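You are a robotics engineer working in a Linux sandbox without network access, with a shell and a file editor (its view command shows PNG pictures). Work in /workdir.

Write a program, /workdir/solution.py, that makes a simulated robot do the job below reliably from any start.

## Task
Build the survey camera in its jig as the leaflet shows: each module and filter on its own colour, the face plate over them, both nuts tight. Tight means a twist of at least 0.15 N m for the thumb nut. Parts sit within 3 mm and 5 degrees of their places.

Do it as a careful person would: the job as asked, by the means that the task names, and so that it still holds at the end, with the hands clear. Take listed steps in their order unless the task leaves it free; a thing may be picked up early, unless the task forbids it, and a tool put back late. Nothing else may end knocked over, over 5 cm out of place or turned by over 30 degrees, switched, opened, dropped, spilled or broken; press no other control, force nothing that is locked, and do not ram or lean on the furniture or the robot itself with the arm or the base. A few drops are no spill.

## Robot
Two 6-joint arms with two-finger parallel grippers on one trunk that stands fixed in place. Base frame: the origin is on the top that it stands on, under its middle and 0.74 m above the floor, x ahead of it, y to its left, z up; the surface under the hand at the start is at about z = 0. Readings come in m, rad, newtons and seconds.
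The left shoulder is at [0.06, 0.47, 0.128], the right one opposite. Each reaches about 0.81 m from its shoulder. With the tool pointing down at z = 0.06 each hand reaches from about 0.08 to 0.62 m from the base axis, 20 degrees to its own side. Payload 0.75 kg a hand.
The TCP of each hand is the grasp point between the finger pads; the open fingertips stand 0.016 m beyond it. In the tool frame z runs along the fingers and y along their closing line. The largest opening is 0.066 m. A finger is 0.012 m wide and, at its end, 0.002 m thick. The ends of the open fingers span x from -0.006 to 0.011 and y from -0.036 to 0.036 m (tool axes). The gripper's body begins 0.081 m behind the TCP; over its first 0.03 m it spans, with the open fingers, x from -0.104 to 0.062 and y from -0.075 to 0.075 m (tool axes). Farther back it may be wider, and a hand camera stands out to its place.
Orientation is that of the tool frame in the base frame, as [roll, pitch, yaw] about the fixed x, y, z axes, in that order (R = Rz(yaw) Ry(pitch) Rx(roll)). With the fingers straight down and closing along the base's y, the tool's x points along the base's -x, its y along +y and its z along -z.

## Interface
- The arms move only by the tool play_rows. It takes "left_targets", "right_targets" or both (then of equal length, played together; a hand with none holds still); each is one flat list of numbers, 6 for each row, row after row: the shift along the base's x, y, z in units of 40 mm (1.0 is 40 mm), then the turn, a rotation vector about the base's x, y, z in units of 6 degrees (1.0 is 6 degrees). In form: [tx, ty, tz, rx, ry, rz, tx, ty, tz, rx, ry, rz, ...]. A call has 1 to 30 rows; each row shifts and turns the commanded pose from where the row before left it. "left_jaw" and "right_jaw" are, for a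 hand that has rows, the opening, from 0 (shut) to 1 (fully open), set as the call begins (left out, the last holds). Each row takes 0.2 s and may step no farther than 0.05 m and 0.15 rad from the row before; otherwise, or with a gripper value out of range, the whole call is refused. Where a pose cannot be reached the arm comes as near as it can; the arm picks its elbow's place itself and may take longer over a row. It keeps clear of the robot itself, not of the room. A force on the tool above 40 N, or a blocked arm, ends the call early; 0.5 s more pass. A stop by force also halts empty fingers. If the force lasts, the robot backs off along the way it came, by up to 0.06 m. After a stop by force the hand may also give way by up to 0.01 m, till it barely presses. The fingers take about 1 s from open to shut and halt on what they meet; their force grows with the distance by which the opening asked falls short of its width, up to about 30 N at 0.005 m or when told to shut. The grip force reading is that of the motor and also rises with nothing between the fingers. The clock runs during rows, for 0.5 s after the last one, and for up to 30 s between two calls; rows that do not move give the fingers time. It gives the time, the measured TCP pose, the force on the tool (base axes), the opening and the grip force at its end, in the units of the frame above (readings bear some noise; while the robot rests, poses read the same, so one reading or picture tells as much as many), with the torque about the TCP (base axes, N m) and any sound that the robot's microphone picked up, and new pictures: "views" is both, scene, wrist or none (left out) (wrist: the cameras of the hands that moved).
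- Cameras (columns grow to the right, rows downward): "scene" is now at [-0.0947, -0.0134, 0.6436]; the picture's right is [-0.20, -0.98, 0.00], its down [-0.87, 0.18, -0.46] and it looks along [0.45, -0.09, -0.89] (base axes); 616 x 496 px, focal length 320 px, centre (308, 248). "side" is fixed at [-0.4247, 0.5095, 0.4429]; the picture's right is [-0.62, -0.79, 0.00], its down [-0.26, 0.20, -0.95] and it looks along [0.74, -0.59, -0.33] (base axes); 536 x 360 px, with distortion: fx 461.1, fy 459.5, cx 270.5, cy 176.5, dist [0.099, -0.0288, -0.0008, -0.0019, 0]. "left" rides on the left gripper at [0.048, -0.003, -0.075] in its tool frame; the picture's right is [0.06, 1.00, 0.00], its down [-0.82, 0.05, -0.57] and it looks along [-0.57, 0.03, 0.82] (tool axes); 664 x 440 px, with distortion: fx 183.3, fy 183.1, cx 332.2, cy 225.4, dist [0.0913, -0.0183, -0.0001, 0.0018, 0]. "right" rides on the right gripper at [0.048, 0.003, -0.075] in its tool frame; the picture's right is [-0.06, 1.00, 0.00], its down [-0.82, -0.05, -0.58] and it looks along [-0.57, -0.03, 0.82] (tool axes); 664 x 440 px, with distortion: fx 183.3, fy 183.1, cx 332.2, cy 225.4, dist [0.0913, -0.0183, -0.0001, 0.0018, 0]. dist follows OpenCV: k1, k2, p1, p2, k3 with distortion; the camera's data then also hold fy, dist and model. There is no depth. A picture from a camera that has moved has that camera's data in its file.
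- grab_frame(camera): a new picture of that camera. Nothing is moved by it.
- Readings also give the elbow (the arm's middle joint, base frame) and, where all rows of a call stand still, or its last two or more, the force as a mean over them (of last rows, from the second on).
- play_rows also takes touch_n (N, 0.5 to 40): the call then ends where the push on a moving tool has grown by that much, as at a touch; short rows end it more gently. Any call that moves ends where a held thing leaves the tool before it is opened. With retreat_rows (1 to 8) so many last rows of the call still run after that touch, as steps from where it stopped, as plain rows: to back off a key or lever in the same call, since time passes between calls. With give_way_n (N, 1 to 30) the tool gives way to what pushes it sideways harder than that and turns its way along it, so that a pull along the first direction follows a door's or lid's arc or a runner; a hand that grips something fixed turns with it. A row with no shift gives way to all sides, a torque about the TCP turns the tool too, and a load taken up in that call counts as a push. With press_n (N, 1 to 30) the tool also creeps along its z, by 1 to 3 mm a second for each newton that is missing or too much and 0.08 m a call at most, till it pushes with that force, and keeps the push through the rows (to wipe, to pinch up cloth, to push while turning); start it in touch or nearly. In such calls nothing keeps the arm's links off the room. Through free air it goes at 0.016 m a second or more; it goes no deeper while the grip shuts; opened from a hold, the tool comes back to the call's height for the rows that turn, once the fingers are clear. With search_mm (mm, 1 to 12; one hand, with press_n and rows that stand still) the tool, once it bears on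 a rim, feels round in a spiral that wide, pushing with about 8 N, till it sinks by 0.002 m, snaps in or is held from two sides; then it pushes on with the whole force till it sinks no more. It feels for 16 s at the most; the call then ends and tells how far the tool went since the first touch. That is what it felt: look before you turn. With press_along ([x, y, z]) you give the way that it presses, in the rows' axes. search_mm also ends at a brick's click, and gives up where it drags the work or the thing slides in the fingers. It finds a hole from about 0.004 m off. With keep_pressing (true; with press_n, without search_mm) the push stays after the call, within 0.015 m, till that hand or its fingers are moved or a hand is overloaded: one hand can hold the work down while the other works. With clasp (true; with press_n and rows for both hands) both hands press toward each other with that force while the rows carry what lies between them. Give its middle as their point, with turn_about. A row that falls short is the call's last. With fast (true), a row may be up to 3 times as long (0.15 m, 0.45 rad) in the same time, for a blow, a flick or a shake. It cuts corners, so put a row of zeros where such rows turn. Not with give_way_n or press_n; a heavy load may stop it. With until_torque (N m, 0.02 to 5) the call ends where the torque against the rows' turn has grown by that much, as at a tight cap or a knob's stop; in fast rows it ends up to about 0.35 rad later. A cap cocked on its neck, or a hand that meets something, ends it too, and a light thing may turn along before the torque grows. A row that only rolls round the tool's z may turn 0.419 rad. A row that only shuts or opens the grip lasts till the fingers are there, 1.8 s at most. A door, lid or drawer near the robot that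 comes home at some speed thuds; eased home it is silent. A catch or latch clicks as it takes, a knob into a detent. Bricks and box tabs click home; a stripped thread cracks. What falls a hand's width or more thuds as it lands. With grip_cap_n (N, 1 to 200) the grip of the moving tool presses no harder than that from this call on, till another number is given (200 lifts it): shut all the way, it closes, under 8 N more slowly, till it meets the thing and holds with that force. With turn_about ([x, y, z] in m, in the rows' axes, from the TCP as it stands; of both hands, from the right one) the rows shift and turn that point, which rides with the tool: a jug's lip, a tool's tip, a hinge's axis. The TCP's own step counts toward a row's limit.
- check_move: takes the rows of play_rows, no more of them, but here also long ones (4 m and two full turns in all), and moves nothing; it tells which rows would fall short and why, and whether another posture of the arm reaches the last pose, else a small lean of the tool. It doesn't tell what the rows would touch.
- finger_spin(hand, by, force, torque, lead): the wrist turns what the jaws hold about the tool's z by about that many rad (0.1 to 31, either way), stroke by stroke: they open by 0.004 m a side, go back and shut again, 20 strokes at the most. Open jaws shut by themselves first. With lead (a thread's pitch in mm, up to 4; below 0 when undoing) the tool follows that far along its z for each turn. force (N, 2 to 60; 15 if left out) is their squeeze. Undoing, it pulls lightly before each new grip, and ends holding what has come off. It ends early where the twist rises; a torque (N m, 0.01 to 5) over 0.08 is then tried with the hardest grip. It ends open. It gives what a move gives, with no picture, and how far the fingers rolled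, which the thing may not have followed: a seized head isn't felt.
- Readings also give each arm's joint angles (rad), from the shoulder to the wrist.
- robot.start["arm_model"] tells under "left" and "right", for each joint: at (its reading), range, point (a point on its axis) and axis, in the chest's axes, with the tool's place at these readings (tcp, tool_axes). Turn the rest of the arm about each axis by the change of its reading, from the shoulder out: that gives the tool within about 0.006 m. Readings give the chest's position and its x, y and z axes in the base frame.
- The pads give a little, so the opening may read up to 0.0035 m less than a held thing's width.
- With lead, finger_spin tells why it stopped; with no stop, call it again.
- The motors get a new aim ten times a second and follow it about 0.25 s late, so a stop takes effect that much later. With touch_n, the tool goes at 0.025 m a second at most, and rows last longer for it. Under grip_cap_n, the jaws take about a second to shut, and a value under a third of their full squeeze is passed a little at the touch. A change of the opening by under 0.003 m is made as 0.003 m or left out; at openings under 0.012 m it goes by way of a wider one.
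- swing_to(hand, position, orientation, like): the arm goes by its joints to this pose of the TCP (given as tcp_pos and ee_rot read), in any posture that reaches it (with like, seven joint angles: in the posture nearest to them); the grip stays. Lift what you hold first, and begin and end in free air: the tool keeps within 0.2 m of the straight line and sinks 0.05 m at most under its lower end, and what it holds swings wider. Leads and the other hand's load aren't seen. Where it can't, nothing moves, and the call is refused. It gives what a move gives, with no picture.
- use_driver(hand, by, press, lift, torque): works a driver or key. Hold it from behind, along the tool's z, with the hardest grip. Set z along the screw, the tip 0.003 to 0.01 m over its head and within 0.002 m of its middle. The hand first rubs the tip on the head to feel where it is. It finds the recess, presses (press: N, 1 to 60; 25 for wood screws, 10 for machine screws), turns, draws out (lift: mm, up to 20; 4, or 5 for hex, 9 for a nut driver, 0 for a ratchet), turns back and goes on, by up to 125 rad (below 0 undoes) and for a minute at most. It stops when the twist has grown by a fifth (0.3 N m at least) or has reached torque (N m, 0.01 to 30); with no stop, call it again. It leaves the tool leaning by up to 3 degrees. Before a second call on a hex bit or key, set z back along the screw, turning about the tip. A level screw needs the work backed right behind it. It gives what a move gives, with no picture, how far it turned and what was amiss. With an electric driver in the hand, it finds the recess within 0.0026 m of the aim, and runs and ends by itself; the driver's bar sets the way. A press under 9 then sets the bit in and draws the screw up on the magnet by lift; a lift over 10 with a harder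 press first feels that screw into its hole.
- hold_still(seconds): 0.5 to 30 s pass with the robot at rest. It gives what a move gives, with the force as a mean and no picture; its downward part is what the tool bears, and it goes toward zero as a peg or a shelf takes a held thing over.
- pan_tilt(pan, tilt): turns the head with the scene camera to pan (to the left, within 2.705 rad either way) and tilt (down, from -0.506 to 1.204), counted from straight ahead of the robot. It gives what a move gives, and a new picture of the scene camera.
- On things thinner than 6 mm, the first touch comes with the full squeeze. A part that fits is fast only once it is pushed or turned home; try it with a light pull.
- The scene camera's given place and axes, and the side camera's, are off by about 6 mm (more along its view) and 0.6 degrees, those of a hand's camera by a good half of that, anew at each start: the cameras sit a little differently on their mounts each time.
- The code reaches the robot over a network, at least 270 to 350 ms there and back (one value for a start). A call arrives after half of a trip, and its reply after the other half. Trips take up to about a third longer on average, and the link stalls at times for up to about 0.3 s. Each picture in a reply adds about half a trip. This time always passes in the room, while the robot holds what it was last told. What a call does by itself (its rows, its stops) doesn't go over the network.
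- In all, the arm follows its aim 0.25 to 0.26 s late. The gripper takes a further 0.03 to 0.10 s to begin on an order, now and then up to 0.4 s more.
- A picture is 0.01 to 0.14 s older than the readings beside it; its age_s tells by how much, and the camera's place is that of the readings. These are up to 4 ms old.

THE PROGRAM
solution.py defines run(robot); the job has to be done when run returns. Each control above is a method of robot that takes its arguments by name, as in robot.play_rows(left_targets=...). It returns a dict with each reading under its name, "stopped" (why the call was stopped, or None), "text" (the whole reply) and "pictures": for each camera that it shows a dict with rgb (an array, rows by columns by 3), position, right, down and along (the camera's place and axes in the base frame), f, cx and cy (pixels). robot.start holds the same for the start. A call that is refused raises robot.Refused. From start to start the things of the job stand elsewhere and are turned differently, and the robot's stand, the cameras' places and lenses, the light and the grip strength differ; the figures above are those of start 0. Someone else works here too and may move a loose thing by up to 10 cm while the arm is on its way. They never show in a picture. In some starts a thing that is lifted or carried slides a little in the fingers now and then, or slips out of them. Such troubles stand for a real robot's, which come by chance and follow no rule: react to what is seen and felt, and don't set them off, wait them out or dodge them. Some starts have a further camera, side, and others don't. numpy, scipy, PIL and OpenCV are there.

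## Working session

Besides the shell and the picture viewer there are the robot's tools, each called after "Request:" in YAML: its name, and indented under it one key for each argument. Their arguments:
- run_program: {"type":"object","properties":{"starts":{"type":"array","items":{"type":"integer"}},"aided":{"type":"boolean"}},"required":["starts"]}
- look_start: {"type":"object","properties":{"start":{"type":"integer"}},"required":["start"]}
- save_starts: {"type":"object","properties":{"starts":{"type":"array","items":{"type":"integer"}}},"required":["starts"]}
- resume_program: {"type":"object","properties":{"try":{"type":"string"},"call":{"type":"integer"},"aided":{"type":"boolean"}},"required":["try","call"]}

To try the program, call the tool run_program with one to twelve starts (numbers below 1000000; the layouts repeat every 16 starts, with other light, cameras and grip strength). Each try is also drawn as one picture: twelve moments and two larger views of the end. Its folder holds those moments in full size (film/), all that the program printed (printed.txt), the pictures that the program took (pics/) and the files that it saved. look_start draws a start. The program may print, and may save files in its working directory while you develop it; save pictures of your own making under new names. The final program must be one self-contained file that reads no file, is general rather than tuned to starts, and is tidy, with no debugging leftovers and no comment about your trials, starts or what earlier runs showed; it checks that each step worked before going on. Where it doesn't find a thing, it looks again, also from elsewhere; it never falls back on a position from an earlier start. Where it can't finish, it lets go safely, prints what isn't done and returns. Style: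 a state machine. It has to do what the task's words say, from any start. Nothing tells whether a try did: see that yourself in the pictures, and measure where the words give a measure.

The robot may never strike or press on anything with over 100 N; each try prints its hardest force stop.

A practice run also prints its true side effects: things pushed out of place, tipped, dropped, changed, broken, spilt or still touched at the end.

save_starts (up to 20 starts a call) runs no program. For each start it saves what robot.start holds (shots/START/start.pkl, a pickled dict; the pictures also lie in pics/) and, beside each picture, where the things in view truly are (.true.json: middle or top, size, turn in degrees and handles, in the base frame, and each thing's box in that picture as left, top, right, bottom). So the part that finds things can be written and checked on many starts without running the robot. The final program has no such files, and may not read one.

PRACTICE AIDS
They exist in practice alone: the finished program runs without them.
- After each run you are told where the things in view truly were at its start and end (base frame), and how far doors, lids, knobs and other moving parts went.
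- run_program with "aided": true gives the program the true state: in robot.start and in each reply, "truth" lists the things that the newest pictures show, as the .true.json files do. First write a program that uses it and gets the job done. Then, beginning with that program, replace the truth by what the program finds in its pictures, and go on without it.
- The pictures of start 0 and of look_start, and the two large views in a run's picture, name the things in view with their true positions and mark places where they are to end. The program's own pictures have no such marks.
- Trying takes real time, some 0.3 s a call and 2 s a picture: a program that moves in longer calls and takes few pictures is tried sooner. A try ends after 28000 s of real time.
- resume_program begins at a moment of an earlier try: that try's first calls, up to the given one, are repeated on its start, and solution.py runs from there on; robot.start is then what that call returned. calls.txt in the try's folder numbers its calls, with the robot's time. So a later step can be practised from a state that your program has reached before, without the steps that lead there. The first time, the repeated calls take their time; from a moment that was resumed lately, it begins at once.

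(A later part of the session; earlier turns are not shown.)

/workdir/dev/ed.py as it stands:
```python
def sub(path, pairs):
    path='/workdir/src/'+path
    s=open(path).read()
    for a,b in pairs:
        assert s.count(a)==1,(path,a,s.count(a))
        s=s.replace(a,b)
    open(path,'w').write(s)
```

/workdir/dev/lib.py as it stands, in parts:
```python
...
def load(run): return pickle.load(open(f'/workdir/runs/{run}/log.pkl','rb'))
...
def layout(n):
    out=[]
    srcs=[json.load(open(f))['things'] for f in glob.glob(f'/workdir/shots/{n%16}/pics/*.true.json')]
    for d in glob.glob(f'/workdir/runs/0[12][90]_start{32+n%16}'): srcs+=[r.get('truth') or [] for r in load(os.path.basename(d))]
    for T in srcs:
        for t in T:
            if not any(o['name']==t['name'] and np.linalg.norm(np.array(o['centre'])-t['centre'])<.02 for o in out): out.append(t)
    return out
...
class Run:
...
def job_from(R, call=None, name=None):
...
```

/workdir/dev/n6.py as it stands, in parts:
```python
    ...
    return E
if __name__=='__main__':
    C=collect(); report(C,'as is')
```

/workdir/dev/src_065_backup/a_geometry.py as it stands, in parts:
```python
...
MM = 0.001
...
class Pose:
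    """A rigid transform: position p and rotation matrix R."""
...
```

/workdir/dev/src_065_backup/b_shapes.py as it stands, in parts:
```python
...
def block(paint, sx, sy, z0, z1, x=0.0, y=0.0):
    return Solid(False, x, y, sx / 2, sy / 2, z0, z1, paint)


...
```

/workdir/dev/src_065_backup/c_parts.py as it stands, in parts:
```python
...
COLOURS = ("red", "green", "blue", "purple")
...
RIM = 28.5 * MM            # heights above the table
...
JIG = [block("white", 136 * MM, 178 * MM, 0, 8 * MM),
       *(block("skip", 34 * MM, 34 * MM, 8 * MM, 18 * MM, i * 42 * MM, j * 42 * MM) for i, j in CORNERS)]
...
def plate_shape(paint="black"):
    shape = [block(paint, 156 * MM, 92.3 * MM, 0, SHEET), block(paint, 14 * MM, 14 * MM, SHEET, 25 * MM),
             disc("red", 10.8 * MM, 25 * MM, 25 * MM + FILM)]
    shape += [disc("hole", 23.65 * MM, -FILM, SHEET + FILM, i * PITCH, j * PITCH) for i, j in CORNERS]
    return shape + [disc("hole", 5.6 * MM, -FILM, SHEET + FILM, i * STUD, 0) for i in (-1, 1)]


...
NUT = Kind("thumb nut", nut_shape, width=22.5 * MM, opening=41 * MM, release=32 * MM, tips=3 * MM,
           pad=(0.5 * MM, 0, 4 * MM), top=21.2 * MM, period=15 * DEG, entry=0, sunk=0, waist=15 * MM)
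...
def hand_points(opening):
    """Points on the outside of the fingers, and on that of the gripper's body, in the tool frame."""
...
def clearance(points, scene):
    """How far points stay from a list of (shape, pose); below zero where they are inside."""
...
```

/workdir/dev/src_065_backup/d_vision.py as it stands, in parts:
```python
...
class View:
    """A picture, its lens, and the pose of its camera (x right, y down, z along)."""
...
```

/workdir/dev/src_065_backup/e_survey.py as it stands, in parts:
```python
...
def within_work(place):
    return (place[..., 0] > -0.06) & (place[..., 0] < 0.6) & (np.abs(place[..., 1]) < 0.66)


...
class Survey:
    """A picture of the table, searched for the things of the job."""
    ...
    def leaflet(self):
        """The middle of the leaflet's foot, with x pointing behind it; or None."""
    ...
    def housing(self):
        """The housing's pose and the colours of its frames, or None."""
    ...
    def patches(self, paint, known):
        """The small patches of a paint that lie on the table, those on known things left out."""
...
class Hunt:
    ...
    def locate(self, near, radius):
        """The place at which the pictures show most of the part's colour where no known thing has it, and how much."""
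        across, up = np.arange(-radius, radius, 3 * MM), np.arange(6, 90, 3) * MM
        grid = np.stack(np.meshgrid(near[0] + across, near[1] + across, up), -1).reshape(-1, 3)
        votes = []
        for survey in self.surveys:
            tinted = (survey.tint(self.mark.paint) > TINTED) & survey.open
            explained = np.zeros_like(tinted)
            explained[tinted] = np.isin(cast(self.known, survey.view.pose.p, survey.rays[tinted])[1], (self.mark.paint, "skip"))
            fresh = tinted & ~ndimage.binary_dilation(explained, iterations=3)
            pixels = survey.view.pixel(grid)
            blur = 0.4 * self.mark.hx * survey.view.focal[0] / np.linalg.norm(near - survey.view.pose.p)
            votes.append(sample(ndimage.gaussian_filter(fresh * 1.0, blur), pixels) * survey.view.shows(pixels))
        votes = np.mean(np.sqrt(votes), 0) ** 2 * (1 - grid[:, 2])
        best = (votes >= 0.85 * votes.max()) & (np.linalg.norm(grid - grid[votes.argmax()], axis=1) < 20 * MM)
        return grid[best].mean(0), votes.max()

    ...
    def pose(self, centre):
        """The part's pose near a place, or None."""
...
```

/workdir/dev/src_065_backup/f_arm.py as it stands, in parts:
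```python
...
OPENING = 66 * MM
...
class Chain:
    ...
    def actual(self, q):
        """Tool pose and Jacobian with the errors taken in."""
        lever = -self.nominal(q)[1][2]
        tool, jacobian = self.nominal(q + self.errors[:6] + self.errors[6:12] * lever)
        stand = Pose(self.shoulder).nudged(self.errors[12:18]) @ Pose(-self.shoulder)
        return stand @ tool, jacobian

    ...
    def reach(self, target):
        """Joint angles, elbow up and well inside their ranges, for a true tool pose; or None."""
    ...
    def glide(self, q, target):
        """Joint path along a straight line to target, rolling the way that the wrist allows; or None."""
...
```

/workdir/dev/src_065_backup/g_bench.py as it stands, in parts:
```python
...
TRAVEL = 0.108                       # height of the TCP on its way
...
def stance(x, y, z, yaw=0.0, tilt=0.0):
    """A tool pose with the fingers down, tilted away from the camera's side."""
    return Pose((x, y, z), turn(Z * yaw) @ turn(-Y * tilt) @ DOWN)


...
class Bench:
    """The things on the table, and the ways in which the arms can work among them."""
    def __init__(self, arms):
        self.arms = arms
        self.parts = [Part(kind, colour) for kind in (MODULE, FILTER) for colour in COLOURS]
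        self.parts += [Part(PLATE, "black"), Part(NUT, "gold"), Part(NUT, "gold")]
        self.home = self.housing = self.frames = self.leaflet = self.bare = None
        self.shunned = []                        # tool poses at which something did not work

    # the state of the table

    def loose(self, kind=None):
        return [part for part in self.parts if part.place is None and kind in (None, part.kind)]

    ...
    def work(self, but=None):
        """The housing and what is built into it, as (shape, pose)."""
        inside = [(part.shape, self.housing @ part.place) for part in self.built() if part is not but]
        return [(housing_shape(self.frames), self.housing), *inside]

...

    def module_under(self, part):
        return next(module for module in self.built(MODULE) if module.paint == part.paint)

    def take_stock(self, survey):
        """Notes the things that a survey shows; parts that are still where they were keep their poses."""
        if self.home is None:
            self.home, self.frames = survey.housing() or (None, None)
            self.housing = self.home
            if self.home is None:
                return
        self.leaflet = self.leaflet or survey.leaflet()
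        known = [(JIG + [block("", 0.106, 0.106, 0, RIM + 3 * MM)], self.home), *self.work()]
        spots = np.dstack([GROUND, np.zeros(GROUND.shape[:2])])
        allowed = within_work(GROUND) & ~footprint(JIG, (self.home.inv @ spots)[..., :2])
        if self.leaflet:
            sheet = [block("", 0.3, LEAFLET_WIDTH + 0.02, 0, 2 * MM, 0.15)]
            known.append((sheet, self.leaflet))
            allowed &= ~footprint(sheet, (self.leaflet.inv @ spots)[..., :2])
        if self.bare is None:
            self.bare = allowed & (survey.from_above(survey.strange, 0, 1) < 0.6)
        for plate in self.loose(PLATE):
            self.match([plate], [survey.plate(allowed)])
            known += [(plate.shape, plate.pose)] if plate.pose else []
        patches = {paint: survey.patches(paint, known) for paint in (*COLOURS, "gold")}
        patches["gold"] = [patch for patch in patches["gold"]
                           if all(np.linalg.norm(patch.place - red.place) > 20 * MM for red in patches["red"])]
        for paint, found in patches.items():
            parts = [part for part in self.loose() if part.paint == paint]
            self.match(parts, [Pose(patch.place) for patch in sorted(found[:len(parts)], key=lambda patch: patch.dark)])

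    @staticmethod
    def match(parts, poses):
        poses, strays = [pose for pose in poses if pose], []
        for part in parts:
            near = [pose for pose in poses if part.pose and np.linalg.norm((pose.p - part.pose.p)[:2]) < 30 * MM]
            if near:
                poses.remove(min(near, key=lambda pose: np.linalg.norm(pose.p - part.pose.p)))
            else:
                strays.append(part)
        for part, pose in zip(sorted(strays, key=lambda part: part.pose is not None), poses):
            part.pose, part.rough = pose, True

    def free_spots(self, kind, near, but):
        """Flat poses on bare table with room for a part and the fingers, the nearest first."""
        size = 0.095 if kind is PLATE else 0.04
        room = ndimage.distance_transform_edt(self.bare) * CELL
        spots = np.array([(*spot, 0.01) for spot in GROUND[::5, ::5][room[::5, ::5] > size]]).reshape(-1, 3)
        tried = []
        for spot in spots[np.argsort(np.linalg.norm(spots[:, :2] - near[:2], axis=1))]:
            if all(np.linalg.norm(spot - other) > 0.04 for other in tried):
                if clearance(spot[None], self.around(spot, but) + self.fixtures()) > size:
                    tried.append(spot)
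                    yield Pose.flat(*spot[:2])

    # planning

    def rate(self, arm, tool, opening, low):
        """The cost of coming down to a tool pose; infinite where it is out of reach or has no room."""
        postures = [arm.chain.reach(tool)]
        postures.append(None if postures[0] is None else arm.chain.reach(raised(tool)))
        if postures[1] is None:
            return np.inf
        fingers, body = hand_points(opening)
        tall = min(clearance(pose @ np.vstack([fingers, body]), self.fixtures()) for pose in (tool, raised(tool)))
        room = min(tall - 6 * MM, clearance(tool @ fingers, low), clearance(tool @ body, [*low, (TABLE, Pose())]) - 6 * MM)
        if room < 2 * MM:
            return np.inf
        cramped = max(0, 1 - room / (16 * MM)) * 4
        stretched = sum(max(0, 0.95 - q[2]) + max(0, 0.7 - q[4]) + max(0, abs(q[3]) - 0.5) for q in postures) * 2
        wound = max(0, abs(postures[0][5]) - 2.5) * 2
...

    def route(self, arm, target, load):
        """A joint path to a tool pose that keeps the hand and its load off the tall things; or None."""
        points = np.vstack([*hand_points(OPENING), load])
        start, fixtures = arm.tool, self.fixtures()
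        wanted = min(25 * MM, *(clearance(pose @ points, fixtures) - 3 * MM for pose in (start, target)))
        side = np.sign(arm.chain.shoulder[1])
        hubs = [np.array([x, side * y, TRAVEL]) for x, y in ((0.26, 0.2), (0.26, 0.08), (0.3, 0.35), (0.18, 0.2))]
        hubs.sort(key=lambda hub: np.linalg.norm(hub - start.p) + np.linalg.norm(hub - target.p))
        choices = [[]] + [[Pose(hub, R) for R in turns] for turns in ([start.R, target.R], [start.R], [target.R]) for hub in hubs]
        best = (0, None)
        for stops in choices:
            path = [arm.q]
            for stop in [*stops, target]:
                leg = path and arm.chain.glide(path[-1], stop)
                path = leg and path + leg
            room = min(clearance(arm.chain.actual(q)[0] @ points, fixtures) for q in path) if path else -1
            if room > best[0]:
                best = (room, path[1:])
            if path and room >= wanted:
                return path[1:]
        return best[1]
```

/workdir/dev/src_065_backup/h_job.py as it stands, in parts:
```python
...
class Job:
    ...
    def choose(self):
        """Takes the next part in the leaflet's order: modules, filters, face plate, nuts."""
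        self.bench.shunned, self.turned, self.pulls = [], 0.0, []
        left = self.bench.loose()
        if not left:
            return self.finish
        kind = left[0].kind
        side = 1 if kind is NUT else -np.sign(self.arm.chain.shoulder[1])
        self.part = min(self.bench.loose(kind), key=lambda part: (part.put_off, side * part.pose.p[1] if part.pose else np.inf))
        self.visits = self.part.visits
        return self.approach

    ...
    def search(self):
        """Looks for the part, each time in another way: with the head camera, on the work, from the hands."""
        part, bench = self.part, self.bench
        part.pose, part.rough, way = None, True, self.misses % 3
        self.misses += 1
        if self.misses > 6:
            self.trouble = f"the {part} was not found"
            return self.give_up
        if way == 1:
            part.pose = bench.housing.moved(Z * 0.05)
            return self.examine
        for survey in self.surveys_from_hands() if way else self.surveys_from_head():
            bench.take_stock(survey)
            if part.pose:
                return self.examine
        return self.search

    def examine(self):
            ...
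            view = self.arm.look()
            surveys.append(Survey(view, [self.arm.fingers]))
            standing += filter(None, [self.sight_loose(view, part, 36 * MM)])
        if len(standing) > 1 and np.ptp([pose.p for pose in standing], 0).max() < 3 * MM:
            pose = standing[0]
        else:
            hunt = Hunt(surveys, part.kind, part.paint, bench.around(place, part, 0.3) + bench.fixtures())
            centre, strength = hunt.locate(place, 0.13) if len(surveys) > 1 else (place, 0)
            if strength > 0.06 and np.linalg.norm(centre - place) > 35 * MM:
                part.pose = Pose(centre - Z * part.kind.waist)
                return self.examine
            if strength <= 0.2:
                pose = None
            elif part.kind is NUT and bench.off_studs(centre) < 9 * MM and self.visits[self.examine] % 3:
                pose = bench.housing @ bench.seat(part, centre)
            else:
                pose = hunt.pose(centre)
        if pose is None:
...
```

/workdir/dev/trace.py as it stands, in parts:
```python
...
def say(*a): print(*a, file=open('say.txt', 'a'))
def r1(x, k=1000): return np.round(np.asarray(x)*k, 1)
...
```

```bash
cd /workdir && cat dev/lib.py; for d in runs/*; do echo $d $(ls $d/pics 2>/dev/null | grep scene.png | head -4); done | awk 'NF>2' | wc -l;  for d in runs/04[0-9]* runs/067*; do echo $d $(ls $d/pics 2>/dev/null | grep scene.png | head -4); done | tail -30
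```

```text
import glob, pickle, sys, os
for f in sorted(glob.glob('/workdir/src/[a-z]_*.py')): exec(compile(open(f).read(), f, 'exec'))
np.set_printoptions(precision=4, suppress=True, linewidth=200)
from mont import mont
def load(run): return pickle.load(open(f'/workdir/runs/{run}/log.pkl','rb'))
def overlay(view, items, others=(), half=None, size=500, centre=None):
    px=[];ok=[]
    for shape,pose in items:
        e=visible_edges(view,shape,pose,others)
        if len(e.points)==0: continue
        s,f=find_edges(view,e,pose,1.5); p=view.pixel(pose@e.points); px.append(p); ok.append(f&(np.linalg.norm(s-p,axis=1)<.7))
    px=np.vstack(px) if px else np.array([[330,200.]]);ok=np.concatenate(ok) if ok else [False]
    c=(px.min(0)+px.max(0))/2 if centre is None else np.array(centre); half=half or (px.max(0)-px.min(0)).max()/2+10; s=size/(2*half)
    M=np.array([[s,0,size/2-s*c[0]],[0,s,size/2-s*c[1]]])
    im=cv2.warpAffine((255*(view.rgb[:,:,::-1]/255)**.75).astype(np.uint8),M,(size,size),flags=cv2.INTER_CUBIC)
    for p,o in zip(px,ok): cv2.circle(im,tuple(np.round(M@[*p,1]).astype(int).tolist()),1,(0,255,255) if o else (0,0,255),-1)
    return im
import json
def layout(n):
    out=[]
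    srcs=[json.load(open(f))['things'] for f in glob.glob(f'/workdir/shots/{n%16}/pics/*.true.json')]
    for d in glob.glob(f'/workdir/runs/0[12][90]_start{32+n%16}'): srcs+=[r.get('truth') or [] for r in load(os.path.basename(d))]
    for T in srcs:
        for t in T:
            if not any(o['name']==t['name'] and np.linalg.norm(np.array(o['centre'])-t['centre'])<.02 for o in out): out.append(t)
    return out
def P_(x): return None if x is None else Pose(*x)
def sh_(s): return [Solid(*x) for x in s]
class Run:
    def __init__(s,name):
        s.dir=glob.glob(f'/workdir/runs/{name}*')[0]; s.L=pickle.load(open(s.dir+'/log.pkl','rb'))
        s.looks=[e for e in s.L if e['tag']=='look']; s.fits=[e for e in s.L if e['tag']=='fit']
        s.files=sorted((f for f in glob.glob(s.dir+'/pics/*.png') if ('left' in f or 'right' in f) and not os.path.basename(f).startswith('000_')),key=lambda f:int(os.path.basename(f).split('_')[0]))
    def view(s,n):
        e=s.looks[n]; f=s.files[n]; assert e['side'] in f,(f,e['side'])
        return View(dict(e['picture'],rgb=cv2.imread(f)[:,:,::-1]),P_(e['cam']))
    def args(s,f): return s.view(f['pic']),sh_(f['shape']),P_(f['pose']),f['spread'],[(sh_(a),P_(b)) for a,b in f['others']],P_(f['prior'])
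    def show(s,f,**k):
        v,shape,pose,spread,others,prior=s.args(f); return overlay(v,[(shape,P_(f['found']))],others,**k)
def kind_of(shape): return NUT if shape[0][-1]=='gold' else {4:FILTER,6:MODULE,9:PLATE}.get(len(shape))
def fresh(shape):
    k=kind_of(shape); return k.shape(shape[0][-1]) if k else sh_(shape)
def job_from(R, call=None, name=None):
    st=[e for e in R.L if e['tag']=='state' and (e['call']==call if call else e['name']==name)]; s=st[-1 if call else 0]['snap']
    pic=dict(rgb=np.zeros((2,2,3)),f=1,cx=0,cy=0,right=X,down=Y,along=Z,position=(0,0,0))
    class Rb: Refused=KeyError; start=dict(R.L[0]["start"],pictures=dict(left=pic,right=pic))
    j=Job(Rb); b=j.bench
    for a,t in zip(j.arms,s['arms']): a.aim,a.q,a.chain.errors,a.given_mount=t['aim'],t['q'],t['errors'],P_(t['mount'])
    j.arm=j.arms[s['arm']]; j.part=None if s['part'] is None else b.parts[s['part']]; j.held,j.goal=P_(s['held']),P_(s['goal'])
    b.home,b.housing,b.frames,b.leaflet=P_(s['home']),P_(s['housing']),s['frames'],P_(s['leaflet'])
    b.bare=[e['bare'] for e in R.L if e['tag']=='bare'][-1]
    for p,(pose,rough,place) in zip(b.parts,s['parts']): p.pose,p.rough,p.place=P_(pose),rough,P_(place)
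    return j
def hunt_of(R,e):
    S=[Survey(R.view(n),[(finger_shape(R.looks[n]['width']),P_(R.looks[n]['tool']))]) for n in e['pics']]
    kind=next(k for k in (MODULE,FILTER,PLATE,NUT) if k.name in e['part'])
    return Hunt(S,kind,e['part'].split()[0],[(sh_(a),P_(b)) for a,b in e['known']])
def crop(v,c,r,size=200):
    p=v.pixel(np.array(c)); half=183*r/np.linalg.norm(v.pose.p-c); s=size/2/half
    M=np.array([[s,0,size/2-s*p[0]],[0,s,size/2-s*p[1]]])
    return cv2.warpAffine((255*(v.rgb[:,:,::-1]/255)**.75).astype(np.uint8),M,(size,size),flags=cv2.INTER_CUBIC)
200
runs/045_start124 000_scene.png 006_scene.png
runs/045_start125 000_scene.png 007_scene.png 054_scene.png
runs/045_start93 000_scene.png 007_scene.png 297_scene.png
runs/046_start126 000_scene.png 006_scene.png
runs/046_start127 000_scene.png 007_scene.png 232_scene.png
runs/046_start128 000_scene.png 007_scene.png
runs/046_start129 000_scene.png 006_scene.png
runs/046_start130 000_scene.png 007_scene.png
runs/046_start131 000_scene.png 007_scene.png
runs/046_start132 000_scene.png 006_scene.png
runs/046_start133 000_scene.png 006_scene.png
runs/046_start134 000_scene.png 006_scene.png 170_scene.png
runs/046_start135 000_scene.png 007_scene.png
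runs/046_start136 000_scene.png 007_scene.png
runs/046_start137 000_scene.png 007_scene.png
runs/047_start134
runs/048_start134
runs/049_start134
runs/067_start179 000_scene.png 007_scene.png
runs/067_start180 000_scene.png 006_scene.png 427_scene.png
runs/067_start181 000_scene.png 007_scene.png
runs/067_start182 000_scene.png 007_scene.png 291_scene.png
runs/067_start183 000_scene.png 007_scene.png
runs/067_start184 000_scene.png 007_scene.png
runs/067_start185 000_scene.png 007_scene.png
runs/067_start186 000_scene.png 006_scene.png
runs/067_start187 000_scene.png 006_scene.png 050_scene.png
runs/067_start188 000_scene.png 006_scene.png
runs/067_start189 000_scene.png 007_scene.png
runs/067_start190 000_scene.png 007_scene.png
```

```bash
cd /workdir && cat > dev/sv2.py <<'E'
from lib import *
from multiprocessing import Pool
seen={}
for d in sorted(glob.glob('/workdir/runs/*')):
    n=int(d.split('start')[-1].split('_')[0])
    fs=[f for f in sorted(glob.glob(d+'/pics/00[3-9]_scene.png'))]
    if fs and int(os.path.basename(d)[:3])>=25: seen.setdefault(n,fs[0])
LAY={k:layout(k) for k in range(16)}
def one(item):
    n,f=item
    d=json.load(open(f[:-4]+'.json')); d['rgb']=cv2.imread(f)[:,:,::-1]
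    S=Survey(View(d)); T=LAY[n%16]
    le=S.leaflet(); h=S.housing()
    if h is None: return n,f,None
    b=Bench([]); b.take_stock(S)
    P=b.parts[8].pose
    known=[(JIG+[block('',.106,.106,0,RIM+.003)],h[0]),*b.work()]+([(plate_shape(),P)] if P else [])+([([block('',.3,.44,0,.002,.15)],le)] if le else [])
    out=[]
    for c in COLOURS+('gold',):
        for p in S.patches(c,known):
            mine=[t for t in T if c in t['name'] or c=='gold' and 'nut' in t['name']]
            t=min(mine,key=lambda t:np.linalg.norm((t['centre']-p.place)[:2])) if mine else None
            e=np.linalg.norm((t['centre']-p.place)[:2]) if t else 1
            out.append((c,t['name'].split()[-1] if e<.04 else 'XX',p.place[:2],p.area*1e6,p.dark))
    return n,f,out
if __name__=='__main__':
    R=Pool(2).map(one,sorted(seen.items()))
    pickle.dump(R,open('/workdir/dev/sv2.pkl','wb'))
    print(len(R))
    for k in ('module','filter','nut'):
        a=np.array([o[3] for n,f,out in R if out for o in out if o[1]==k]); print(k,len(a),np.percentile(a,[0,1,5,50,95,99,100]))
    for n,f,out in R:
        if out is None: print(n,'no housing'); continue
        x=[f'{o[0]} {o[2].round(2)} {o[3]:.0f}' for o in out if o[1]=='XX']
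        if x: print(n,n%16,sum(o[1]!='XX' for o in out),'|'.join(x))
E
cd dev && time OMP_NUM_THREADS=1 python3 sv2.py
```

```text
136
module 544 [ 323.1677  419.0674  556.0914  748.8752  931.7943 1004.1472 1044.7142]
filter 544 [301.8023 332.8264 362.1624 441.8056 514.6761 557.2523 593.5395]
nut 272 [168.9441 181.3958 212.0509 302.4343 410.8877 442.1068 480.2251]
60 12 10 gold [0.27 0.35] 463|gold [0.3  0.17] 401
62 14 10 gold [0.37 0.17] 206
65 1 10 gold [0.41 0.08] 189
76 12 10 gold [0.3  0.17] 252
92 12 10 gold [0.3  0.17] 232
97 1 10 gold [0.39 0.08] 187
100 4 10 gold [0.44 0.06] 144
104 8 10 gold [ 0.47 -0.03] 251
115 3 10 gold [ 0.05 -0.24] 253
119 7 10 gold [0.35 0.15] 203
131 3 10 gold [ 0.05 -0.24] 237
134 6 10 gold [0.42 0.06] 156
153 9 10 gold [ 0.22 -0.1 ] 261
154 10 10 gold [ 0.1  -0.05] 245
180 4 10 gold [0.03 0.66] 1534|gold [0.44 0.07] 258
real	3m56.223s
user	7m21.771s
sys	0m21.971s
```

```bash
cd /workdir && python3 - <<'E'
import sys; sys.path.insert(0,'dev')
from ed import sub
sub('e_survey.py',[("votes = np.mean(np.sqrt(votes), 0) ** 2 * (1 - grid[:, 2])","votes = np.mean(np.sqrt(votes), 0) ** 2 * (1 - grid[:, 2]) * within_work(grid)")])
sub('g_bench.py',[
("""        self.shunned = []                        # tool poses at which something did not work
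""","""        self.shunned = []                        # tool poses at which something did not work
        self.mirages = []                        # places at which a part seemed to be, but was not found
"""),
("""    def module_under(self, part):""","""    def doubts(self, point):
        \"\"\"How often a place has been looked at in vain.\"\"\"
        return sum(np.linalg.norm((point - place)[:2]) < 25 * MM for place in self.mirages)

    def module_under(self, part):"""),
("""        patches["gold"] = [patch for patch in patches["gold"]
                           if all(np.linalg.norm(patch.place - red.place) > 20 * MM for red in patches["red"])]
        for paint, found in patches.items():
            parts = [part for part in self.loose() if part.paint == paint]
""","""        patches["gold"] = [patch for patch in patches["gold"] if patch.area < 2 * NUT.width ** 2
                           and all(np.linalg.norm(patch.place - red.place) > 20 * MM for red in patches["red"])]
        for paint, found in patches.items():
            parts = [part for part in self.loose() if part.paint == paint]
            found.sort(key=lambda patch: self.doubts(patch.place))
"""),
("""    def route(self, arm, target, load):
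        \"\"\"A joint path to a tool pose that keeps the hand and its load off the tall things; or None.\"\"\"
        points = np.vstack([*hand_points(OPENING), load])
        start, fixtures = arm.tool, self.fixtures()
        wanted = min(25 * MM, *(clearance(pose @ points, fixtures) - 3 * MM for pose in (start, target)))
        side = np.sign(arm.chain.shoulder[1])
        hubs = [np.array([x, side * y, TRAVEL]) for x, y in ((0.26, 0.2), (0.26, 0.08), (0.3, 0.35), (0.18, 0.2))]
        hubs.sort(key=lambda hub: np.linalg.norm(hub - start.p) + np.linalg.norm(hub - target.p))
        choices = [[]] + [[Pose(hub, R) for R in turns] for turns in ([start.R, target.R], [start.R], [target.R]) for hub in hubs]
        best = (0, None)
        for stops in choices:
            path = [arm.q]
            for stop in [*stops, target]:
                leg = path and arm.chain.glide(path[-1], stop)
                path = leg and path + leg
            room = min(clearance(arm.chain.actual(q)[0] @ points, fixtures) for q in path) if path else -1
            if room > best[0]:
                best = (room, path[1:])
            if path and room >= wanted:
                return path[1:]
        return best[1]""","""    @staticmethod
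    def ways(arm, target):
        \"\"\"Joint paths to a tool pose: straight, by way of a hub, and lastly in a swing of the joints.\"\"\"
        start, side = arm.tool, np.sign(arm.chain.shoulder[1])
        hubs = [np.array([x, side * y, TRAVEL]) for x, y in ((0.26, 0.2), (0.26, 0.08), (0.3, 0.35), (0.18, 0.2))]
        hubs.sort(key=lambda hub: np.linalg.norm(hub - start.p) + np.linalg.norm(hub - target.p))
        choices = [[]] + [[Pose(hub, R) for R in turns] for turns in ([start.R, target.R], [start.R], [target.R]) for hub in hubs]
        for stops in choices:
            path = [arm.q]
            for stop in [*stops, target]:
                leg = path and arm.chain.glide(path[-1], stop)
                path = leg and path + leg
            if path:
                yield path
        end = arm.chain.reach(target)
        if end is not None:
            path = list(np.linspace(arm.q, end, int(np.abs(end - arm.q).max() / 0.06) + 2))
            if min(arm.chain.actual(q)[0].p[2] for q in path) > TRAVEL - 10 * MM:
                yield path

    def route(self, arm, target, load):
        \"\"\"A joint path to a tool pose that keeps the hand and its load off the tall things; or None.\"\"\"
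        points, fixtures = np.vstack([*hand_points(OPENING), load]), self.fixtures()
        wanted = min(25 * MM, *(clearance(pose @ points, fixtures) - 3 * MM for pose in (arm.tool, target)))
        best = (0, None)
        for path in self.ways(arm, target):
            room = min(clearance(arm.chain.actual(q)[0] @ points, fixtures) for q in path)
            if room >= wanted:
                return path[1:]
            if room > best[0]:
                best = (room, path[1:])
        return best[1]"""),
])
sub('h_job.py',[
("self.bench.shunned, self.turned, self.pulls = [], 0.0, []","self.bench.shunned, self.bench.mirages, self.turned, self.pulls = [], [], 0.0, []"),
("""        part, bench = self.part, self.bench
        part.pose, part.rough, way = None, True, self.misses % 3
""","""        part, bench = self.part, self.bench
        if part.pose and part.rough:
            bench.mirages.append(part.pose.p)
        part.pose, part.rough, way = None, True, self.misses % 3
"""),
("""            if strength > 0.06 and np.linalg.norm(centre - place) > 35 * MM:
""","""            if strength > 0.06 and np.linalg.norm(centre - place) > 35 * MM and not bench.doubts(centre):
                bench.mirages.append(place)
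"""),
])
E
cat dev/trace.py | head -120; ls -d runs/066*
```

```text
# ---- development tracing (not part of the final program)
import pickle, inspect as _inspect, time as _time, traceback as _tb
np.set_printoptions(precision=3, suppress=True, linewidth=200)
LOG = []; JOB = [None]; PIC = {}
def say(*a): print(*a, file=open('say.txt', 'a'))
def r1(x, k=1000): return np.round(np.asarray(x)*k, 1)
def _tr(reply, part):
    if not part or not reply.get('truth'): return ''
    name = part.kind.name if part.kind in (PLATE, NUT) else str(part)
    return [(r1(t['centre']).astype(int).tolist(), t.get('yaw'), t.get('tilt')) for t in reply['truth'] if t['name'] == name]
def _pp(p): return None if p is None else (p.p.copy(), p.R.copy())
def _sc(others): return [([tuple(s) for s in sh], _pp(p)) for sh, p in others]
_fit, _slide, _play, _look, _settle = fit, slide_search, Arm.play, Arm.look, Arm.settle
def _name(shape): return 'fingers' if isinstance(shape, Edges) else ({4: 'filter', 6: 'module', 9: 'plate', 13: 'housing'}[len(shape)] if shape[0].paint != 'gold' else 'nut')+':'+shape[0].paint[:3]
def fit(view, shape, pose, spread, others=(), prior=None, **k):
    f = _fit(view, shape, pose, spread, others, prior, **k); who = _inspect.stack()[1].function
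    say(f'     fit {who} {_name(shape)} {f.share:.2f} {f.count} d', r1(pose.twist_to(f.pose)), 'at', r1(f.pose.p), 'lean', round(f.pose.lean/DEG, 1))
    if not isinstance(shape, Edges): LOG.append(dict(tag='fit', who=who, pic=PIC.get('n'), shape=[tuple(s) for s in shape], pose=_pp(pose), spread=spread, others=_sc(others), prior=_pp(prior), k=k, found=_pp(f.pose), share=f.share, count=f.count))
    return f
def slide_search(view, shape, pose, radius, *a, **k):
    p, s = _slide(view, shape, pose, radius, *a, **k); say(f'     slide {_name(shape)} {s:.2f}', r1(pose.twist_to(p))[[0, 1, 2, 5]]); return p, s
def play(self, aims, jaw=None, **o):
    try: _play(self, aims, jaw, **o)
    finally:
        r = self.reply; h = self.side; who = [f.function for f in _inspect.stack()[1:4]]
        if r['stopped'] or 'grip' in who or 'roll' in who or [x for x in r['text'].split('\n') if x and not x.startswith(('left_', 'right_', 'left joints', 'right joints', 'chest', 'head', 'time'))]:
            say(f"   {who[0]} t={r['time']} w={r[h+'_grip_width']*1000:.1f} g={r[h+'_grip_force']} tz={r[h+'_torque'][2]} q5={self.q[5]:.3f} lag5={(self.aim-self.q)[5]*1000:.0f}", r['stopped'] or '',
                [x for x in r['text'].split('\n') if not x.startswith(('left_', 'right_', 'left joints', 'right joints', 'chest', 'head', 'time', 'stopped')) and x] or '')
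def look(self):
    v = _look(self); r = self.reply; j = JOB[0]; PIC['n'] = PIC.get('n', -1)+1
    LOG.append(dict(tag='look', n=PIC['n'], call=CALLS[0], side=self.side, tool=_pp(self.tool), cam=_pp(v.pose), q=self.q.copy(), aim=self.aim.copy(), width=self.width, time=r['time'], truth=r.get('truth'), state=PIC.get('state'), part=str(j.part), held=_pp(j.held),
                    picture={k: x for k, x in r['pictures'][self.side].items() if k != 'rgb'}))
    say(f"   look#{PIC['n']} c{CALLS[0]} t={r['time']} w={self.width*1000:.1f} tool", r1(self.tool.p), 'truth', _tr(r, j.part)); return v
Arm.play, Arm.look = play, look
_offset = Job.offset
def offset(self):
    o = _offset(self)
    if PIC.get('said') != PIC['n']: say('     offset', r1(o.p), 'lean', round(o.lean/DEG, 1), 'held', r1(self.held.p))
    PIC['said'] = PIC['n']; return o
Job.offset = offset
def _wrap(name):
    f = getattr(Job, name)
    def g(self):
        PIC['state'] = name
        say(f'{name.upper()} {self.part} {self.arm.side} c{CALLS[0]} t={self.arm.reply["time"]} cpu={_time.process_time():.0f}', self.trouble); self.trouble = self.trouble if name == 'give_up' else ''
        LOG.append(dict(tag='state', name=name, call=CALLS[0], snap=_snap(self)))
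        if name == 'calibrate': LOG.append(dict(tag='bare', bare=self.bench.bare))
        if name in ('choose', 'give_up'): pickle.dump(LOG, open('log.pkl', 'wb'))
        return f(self)
    g.__name__ = name; setattr(Job, name, g)
def _snap(j):
    b = j.bench
    return dict(arms=[dict(aim=a.aim.copy(), q=a.q.copy(), errors=a.chain.errors.copy(), fs=a.friction.state.copy(), fp=a.friction.spread.copy(), mount=_pp(a.given_mount)) for a in j.arms], arm=j.arms.index(j.arm), part=j.part and b.parts.index(j.part), held=_pp(j.held), goal=_pp(j.goal), turned=j.turned, pulls=list(j.pulls),
                home=_pp(b.home), housing=_pp(b.housing), frames=b.frames, leaflet=_pp(b.leaflet), parts=[(_pp(p.pose), p.rough, _pp(p.place)) for p in b.parts])
for _n, _f in list(vars(Job).items()):
    if _n in 'begin survey calibrate choose approach search grasp carry put_down seat inspect feel_stud start_thread regrip screw tighten recover finish give_up examine retrieve back_off go_back'.split(): _wrap(_n)
_wind = Arm.wind
def wind(self, angle, step):
    z = self.tool.p[2]; r = _wind(self, angle, step)
    if PIC['state'] == 'start_thread': say(f"     chunk {(self.tool.p[2] - z)*1000:.2f} {self.twist}")
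    return r
Arm.wind = wind
_hpose, _hloc, _rescue = Hunt.pose, Hunt.locate, Bench.rescue
def hpose(self, centre):
    p = _hpose(self, centre)
    say('     hunt', None if p is None else (r1(p @ (Z*self.points[:, 2].max()/2)), 'lean', round(p.lean/DEG), 'clear', r1(clearance(p @ self.points, self.supports)), np.round(self.merit(p))))
    LOG.append(dict(tag='hunt', pics=list(range(PIC['n']-len(self.surveys)+1, PIC['n']+1)), part=str(JOB[0].part), known=_sc(self.known), centre=centre, found=_pp(p))); return p
def hloc(self, near, radius):
    c, v = _hloc(self, near, radius); say('     locate', r1(near), r1(c), round(v, 2))
    LOG.append(dict(tag='locate', pics=list(range(PIC['n']-len(self.surveys)+1, PIC['n']+1)), part=str(JOB[0].part), known=_sc(self.known), near=near, centre=c)); return c, v
def rescue(self, part, opening):
    p = _rescue(self, part, opening); say('     rescue', round(p.cost, 1), p.arm and (p.arm.side, r1(p.tool.p), 'tilt', round(np.arccos(-p.tool.R[2, 2])/DEG), 'to axis', round(np.arccos(-p.tool.R[:, 2] @ part.pose.R[:, 2])/DEG))); return p
Hunt.pose, Hunt.locate, Bench.rescue = hpose, hloc, rescue
CALLS = [0]
class _Robot:
    def __init__(self, r): self.r = r; self.start = r.start; self.Refused = r.Refused
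    def __getattr__(self, n):
        def call(**k):
            out = getattr(self.r, n)(**k); CALLS[0] += 1
            if n == 'pan_tilt': LOG.append(dict(tag='scene', call=CALLS[0], truth=out.get('truth'), picture={k: x for k, x in out['pictures']['scene'].items() if k != 'rgb'}))
            return out
        return call
def run(robot):
    try:
        JOB[0] = Job(_Robot(robot)); LOG.append(dict(tag='start', start={k: v for k, v in robot.start.items() if k != 'pictures'})); JOB[0].run(JOB[0].begin)
    except Exception: say(_tb.format_exc()); raise
    finally:
        if JOB[0]: print('visits to trouble states:', dict(Counter(e['name'] for e in LOG if e['tag'] == 'state' and e['name'] in ('search', 'put_down', 'recover', 'retrieve', 'back_off', 'go_back'))))
        pickle.dump(LOG, open('log.pkl', 'wb'))
_comes = Job.comes_off
def comes_off(self):
    z = self.arm.tool.p[2]; say('   PULL begins'); r = _comes(self); say('   PULL says', 'free' if r else 'caught', 'tool z', r1(self.arm.tool.p[2] - z)); return r
Job.comes_off = comes_off
runs/066_start167
runs/066_start168
runs/066_start169
runs/066_start170
runs/066_start171
runs/066_start172
runs/066_start173
runs/066_start174
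runs/066_start175
runs/066_start176
runs/066_start177
runs/066_start178
```

```bash
cd /workdir && cat > dev/rt1.py <<'E'
from lib import *
R=Run('066_start167'); j=job_from(R,name='choose'); b=j.bench
rng=np.random.default_rng(0)
for arm in j.arms:
    s=np.sign(arm.chain.shoulder[1]); rest=stance(0.3,arm.chain.shoulder[1],0.22); q0=arm.chain.reach(rest)
    n=bad_out=bad_back=swing=0
    while n<60:
        p=(rng.uniform(-0.25,0.2), s*rng.uniform(0.1,0.78)); t=stance(*p,TRAVEL,rng.uniform(-np.pi,np.pi))
        if b.rate(arm,t,OPENING,[])==np.inf: continue
        n+=1
        arm.q=q0; out=b.route(arm,t,np.zeros((0,3)))
        arm.q=arm.chain.reach(t); back=b.route(arm,rest,np.zeros((0,3)))
        ws=list(b.ways(arm,rest))
        sw=back is not None and np.allclose(np.diff(back,2,axis=0),0,atol=1e-9)
        swing+=sw; bad_out+=out is None; bad_back+=back is None
        if out is None or back is None: print(arm.side,np.round(p,2),round(t.yaw,2),out is None,back is None,len(ws),arm.q)
    print(arm.side,n,bad_out,bad_back,swing)
E
cd dev && time OMP_NUM_THREADS=1 python3 rt1.py
```

```text
left 60 0 0 27
right 60 0 0 18
real	2m8.941s
user	2m7.706s
sys	0m0.070s
```

```bash
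cd /workdir && python3 - <<'E'
import sys; sys.path.insert(0,'dev')
from ed import sub
sub('g_bench.py',[("for q in path) > TRAVEL - 10 * MM:","for q in path) > min(start.p[2], target.p[2]) - 3 * MM:")])
E
cd dev && sed -i 's/rng=np.random.default_rng(0)/rng=np.random.default_rng(1)/; s/n<60/n<40/' rt1.py && time OMP_NUM_THREADS=1 python3 rt1.py; cat x_nuts_only.py
```

```text
left 40 0 0 15
right 40 0 0 9

_choose = Job.choose
def choose(self):
    loose = self.bench.loose
    self.bench.loose = lambda kind=None: [p for p in loose(kind) if p.kind in (PLATE, NUT)]
    try: return _choose(self)
    finally: del self.bench.loose
Job.choose = choose
real	1m26.594s
user	1m25.449s
sys	0m0.094s
```

```bash
cd /workdir && cat dev/x_nuts_only.py > dev/x_mirage.py && cat >> dev/x_mirage.py <<'E'

_patches = Survey.patches
def patches(self, paint, known):
    out = [p._replace(area=min(p.area, 900e-6)) for p in _patches(self, paint, known)]
    if paint == 'gold': say('     gold', [(r1(p.place[:2]).tolist(), round(p.area*1e6)) for p in out])
    return out
Survey.patches = patches
E
cat build.sh; ./build.sh dev/x_mirage.py; wc -l solution.py
```

```text
#!/bin/bash
cd /workdir
if [ "$1" = final ]; then cat src/[a-z]_*.py > solution.py; else cat src/[a-z]_*.py dev/trace.py $1 > solution.py; fi
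python -m pyflakes solution.py 2>/dev/null; python -c "import ast;ast.parse(open('solution.py').read())"; wc -l solution.py
2125 solution.py
2125 solution.py
```

Request:
run_program:
  starts: [180]
  aided: true

```text
start 180: the program ran to its end; ended at 602 s after 254 calls; force stops 0; side effects: none; picture: runs/068_start180/film.png
truly, at the start (base frame, m): blue camera module middle [0.136, 0.086, 0.02], turned -6.0 degrees; blue lens filter middle [0.402, -0.002, 0.009], turned 34.0 degrees; green camera module middle [0.237, 0.265, 0.02], turned -104.0 degrees; green lens filter middle [0.458, -0.156, 0.009], turned 167.0 degrees; red camera module middle [0.321, 0.255, 0.02], turned 106.0 degrees; red lens filter middle [0.441, 0.071, 0.009], turned -166.0 degrees; purple camera module middle [0.233, 0.421, 0.02], turned -101.0 degrees; purple lens filter middle [0.311, -0.143, 0.009], turned 89.0 degrees; face plate middle [0.253, -0.362, 0.013], turned 11.0 degrees; thumb nut middle [0.285, 0.202, 0.011], turned 61.0 degrees; thumb nut middle [0.158, 0.188, 0.011], turned 167.0 degrees; tablet computer middle [0.663, -0.5, 0.004], turned -86.0 degrees
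truly, at the end (base frame, m): blue camera module middle [0.136, 0.086, 0.02], turned -6.0 degrees; blue lens filter middle [0.402, -0.002, 0.009], turned 34.0 degrees; green camera module middle [0.237, 0.265, 0.02], turned -104.0 degrees; green lens filter middle [0.458, -0.156, 0.009], turned 167.0 degrees; red camera module middle [0.321, 0.255, 0.02], turned 106.0 degrees; red lens filter middle [0.441, 0.071, 0.009], turned -166.0 degrees; purple camera module middle [0.233, 0.421, 0.02], turned -101.0 degrees; purple lens filter middle [0.311, -0.143, 0.009], turned 89.0 degrees; face plate middle [0.288, 0.021, 0.058], turned 89.0 degrees; thumb nut middle [0.289, 0.088, 0.06], turned -66.0 degrees; thumb nut middle [0.287, -0.048, 0.06], turned 33.0 degrees; torch middle [0.663, 0.54, 0.022], turned -94.0 degrees; tablet computer middle [0.663, -0.5, 0.004], turned -86.0 degrees
The survey camera is built and both nuts are tight.
visits to trouble states: {'put_down': 1, 'search': 1}
```

```bash
cd /workdir && grep -E "^[A-Z]|gold \[|locate|hunt" runs/068_start180/say.txt | grep -vE "^(SCREW|REGRIP|TIGHTEN)"; python3 dev/nuts.py 068 2>&1 | tail
```

```text
BEGIN None left c0 t=0.0 cpu=0 
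SURVEY None right c4 t=7.6 cpu=0 
     gold [([34.5, 658.9], 900), ([163.1, 184.3], 393), ([288.4, 197.9], 345), ([436.7, 66.9], 242)]
CALIBRATE None right c5 t=7.6 cpu=3 
CHOOSE None left c26 t=74.4 cpu=7 
APPROACH black face plate left c26 t=74.4 cpu=7 
GRASP black face plate right c29 t=84.0 cpu=8 
CARRY black face plate right c36 t=98.5 cpu=8 
SEAT black face plate right c38 t=104.2 cpu=8 
INSPECT black face plate right c47 t=121.6 cpu=9 
CHOOSE black face plate right c48 t=122.7 cpu=10 
APPROACH gold thumb nut right c48 t=122.7 cpu=10 
GRASP gold thumb nut left c51 t=134.4 cpu=11 
CARRY gold thumb nut left c59 t=151.7 cpu=13 
PUT_DOWN gold thumb nut left c60 t=152.8 cpu=13 
APPROACH gold thumb nut left c67 t=170.4 cpu=15 
GRASP gold thumb nut right c70 t=181.8 cpu=16 
CARRY gold thumb nut right c78 t=198.2 cpu=16 
START_THREAD gold thumb nut right c80 t=203.3 cpu=16 
CHOOSE gold thumb nut right c160 t=368.5 cpu=19 
APPROACH gold thumb nut right c160 t=368.5 cpu=19 
SEARCH gold thumb nut left c165 t=388.5 cpu=20 
     gold [([31.6, 658.5], 900), ([288.7, 197.9], 345), ([436.5, 68.2], 258)]
EXAMINE gold thumb nut left c168 t=397.6 cpu=21 
APPROACH gold thumb nut left c174 t=419.6 cpu=24 
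GRASP gold thumb nut left c176 t=423.9 cpu=25 
CARRY gold thumb nut left c184 t=440.6 cpu=25 
START_THREAD gold thumb nut left c186 t=444.6 cpu=25 
CHOOSE gold thumb nut left c253 t=597.2 cpu=28 
FINISH gold thumb nut left c253 t=597.2 cpu=28 
068_start180 past [162, 19, 27] turned 38.4 pulls [0.25, 0.3] | past [154, 29] turned 38.5 pulls [0.31]
```

```bash
cd /workdir && rm -rf dev/src_068_backup && cp -r src dev/src_068_backup && ./build.sh
```

```text
2110 solution.py
```

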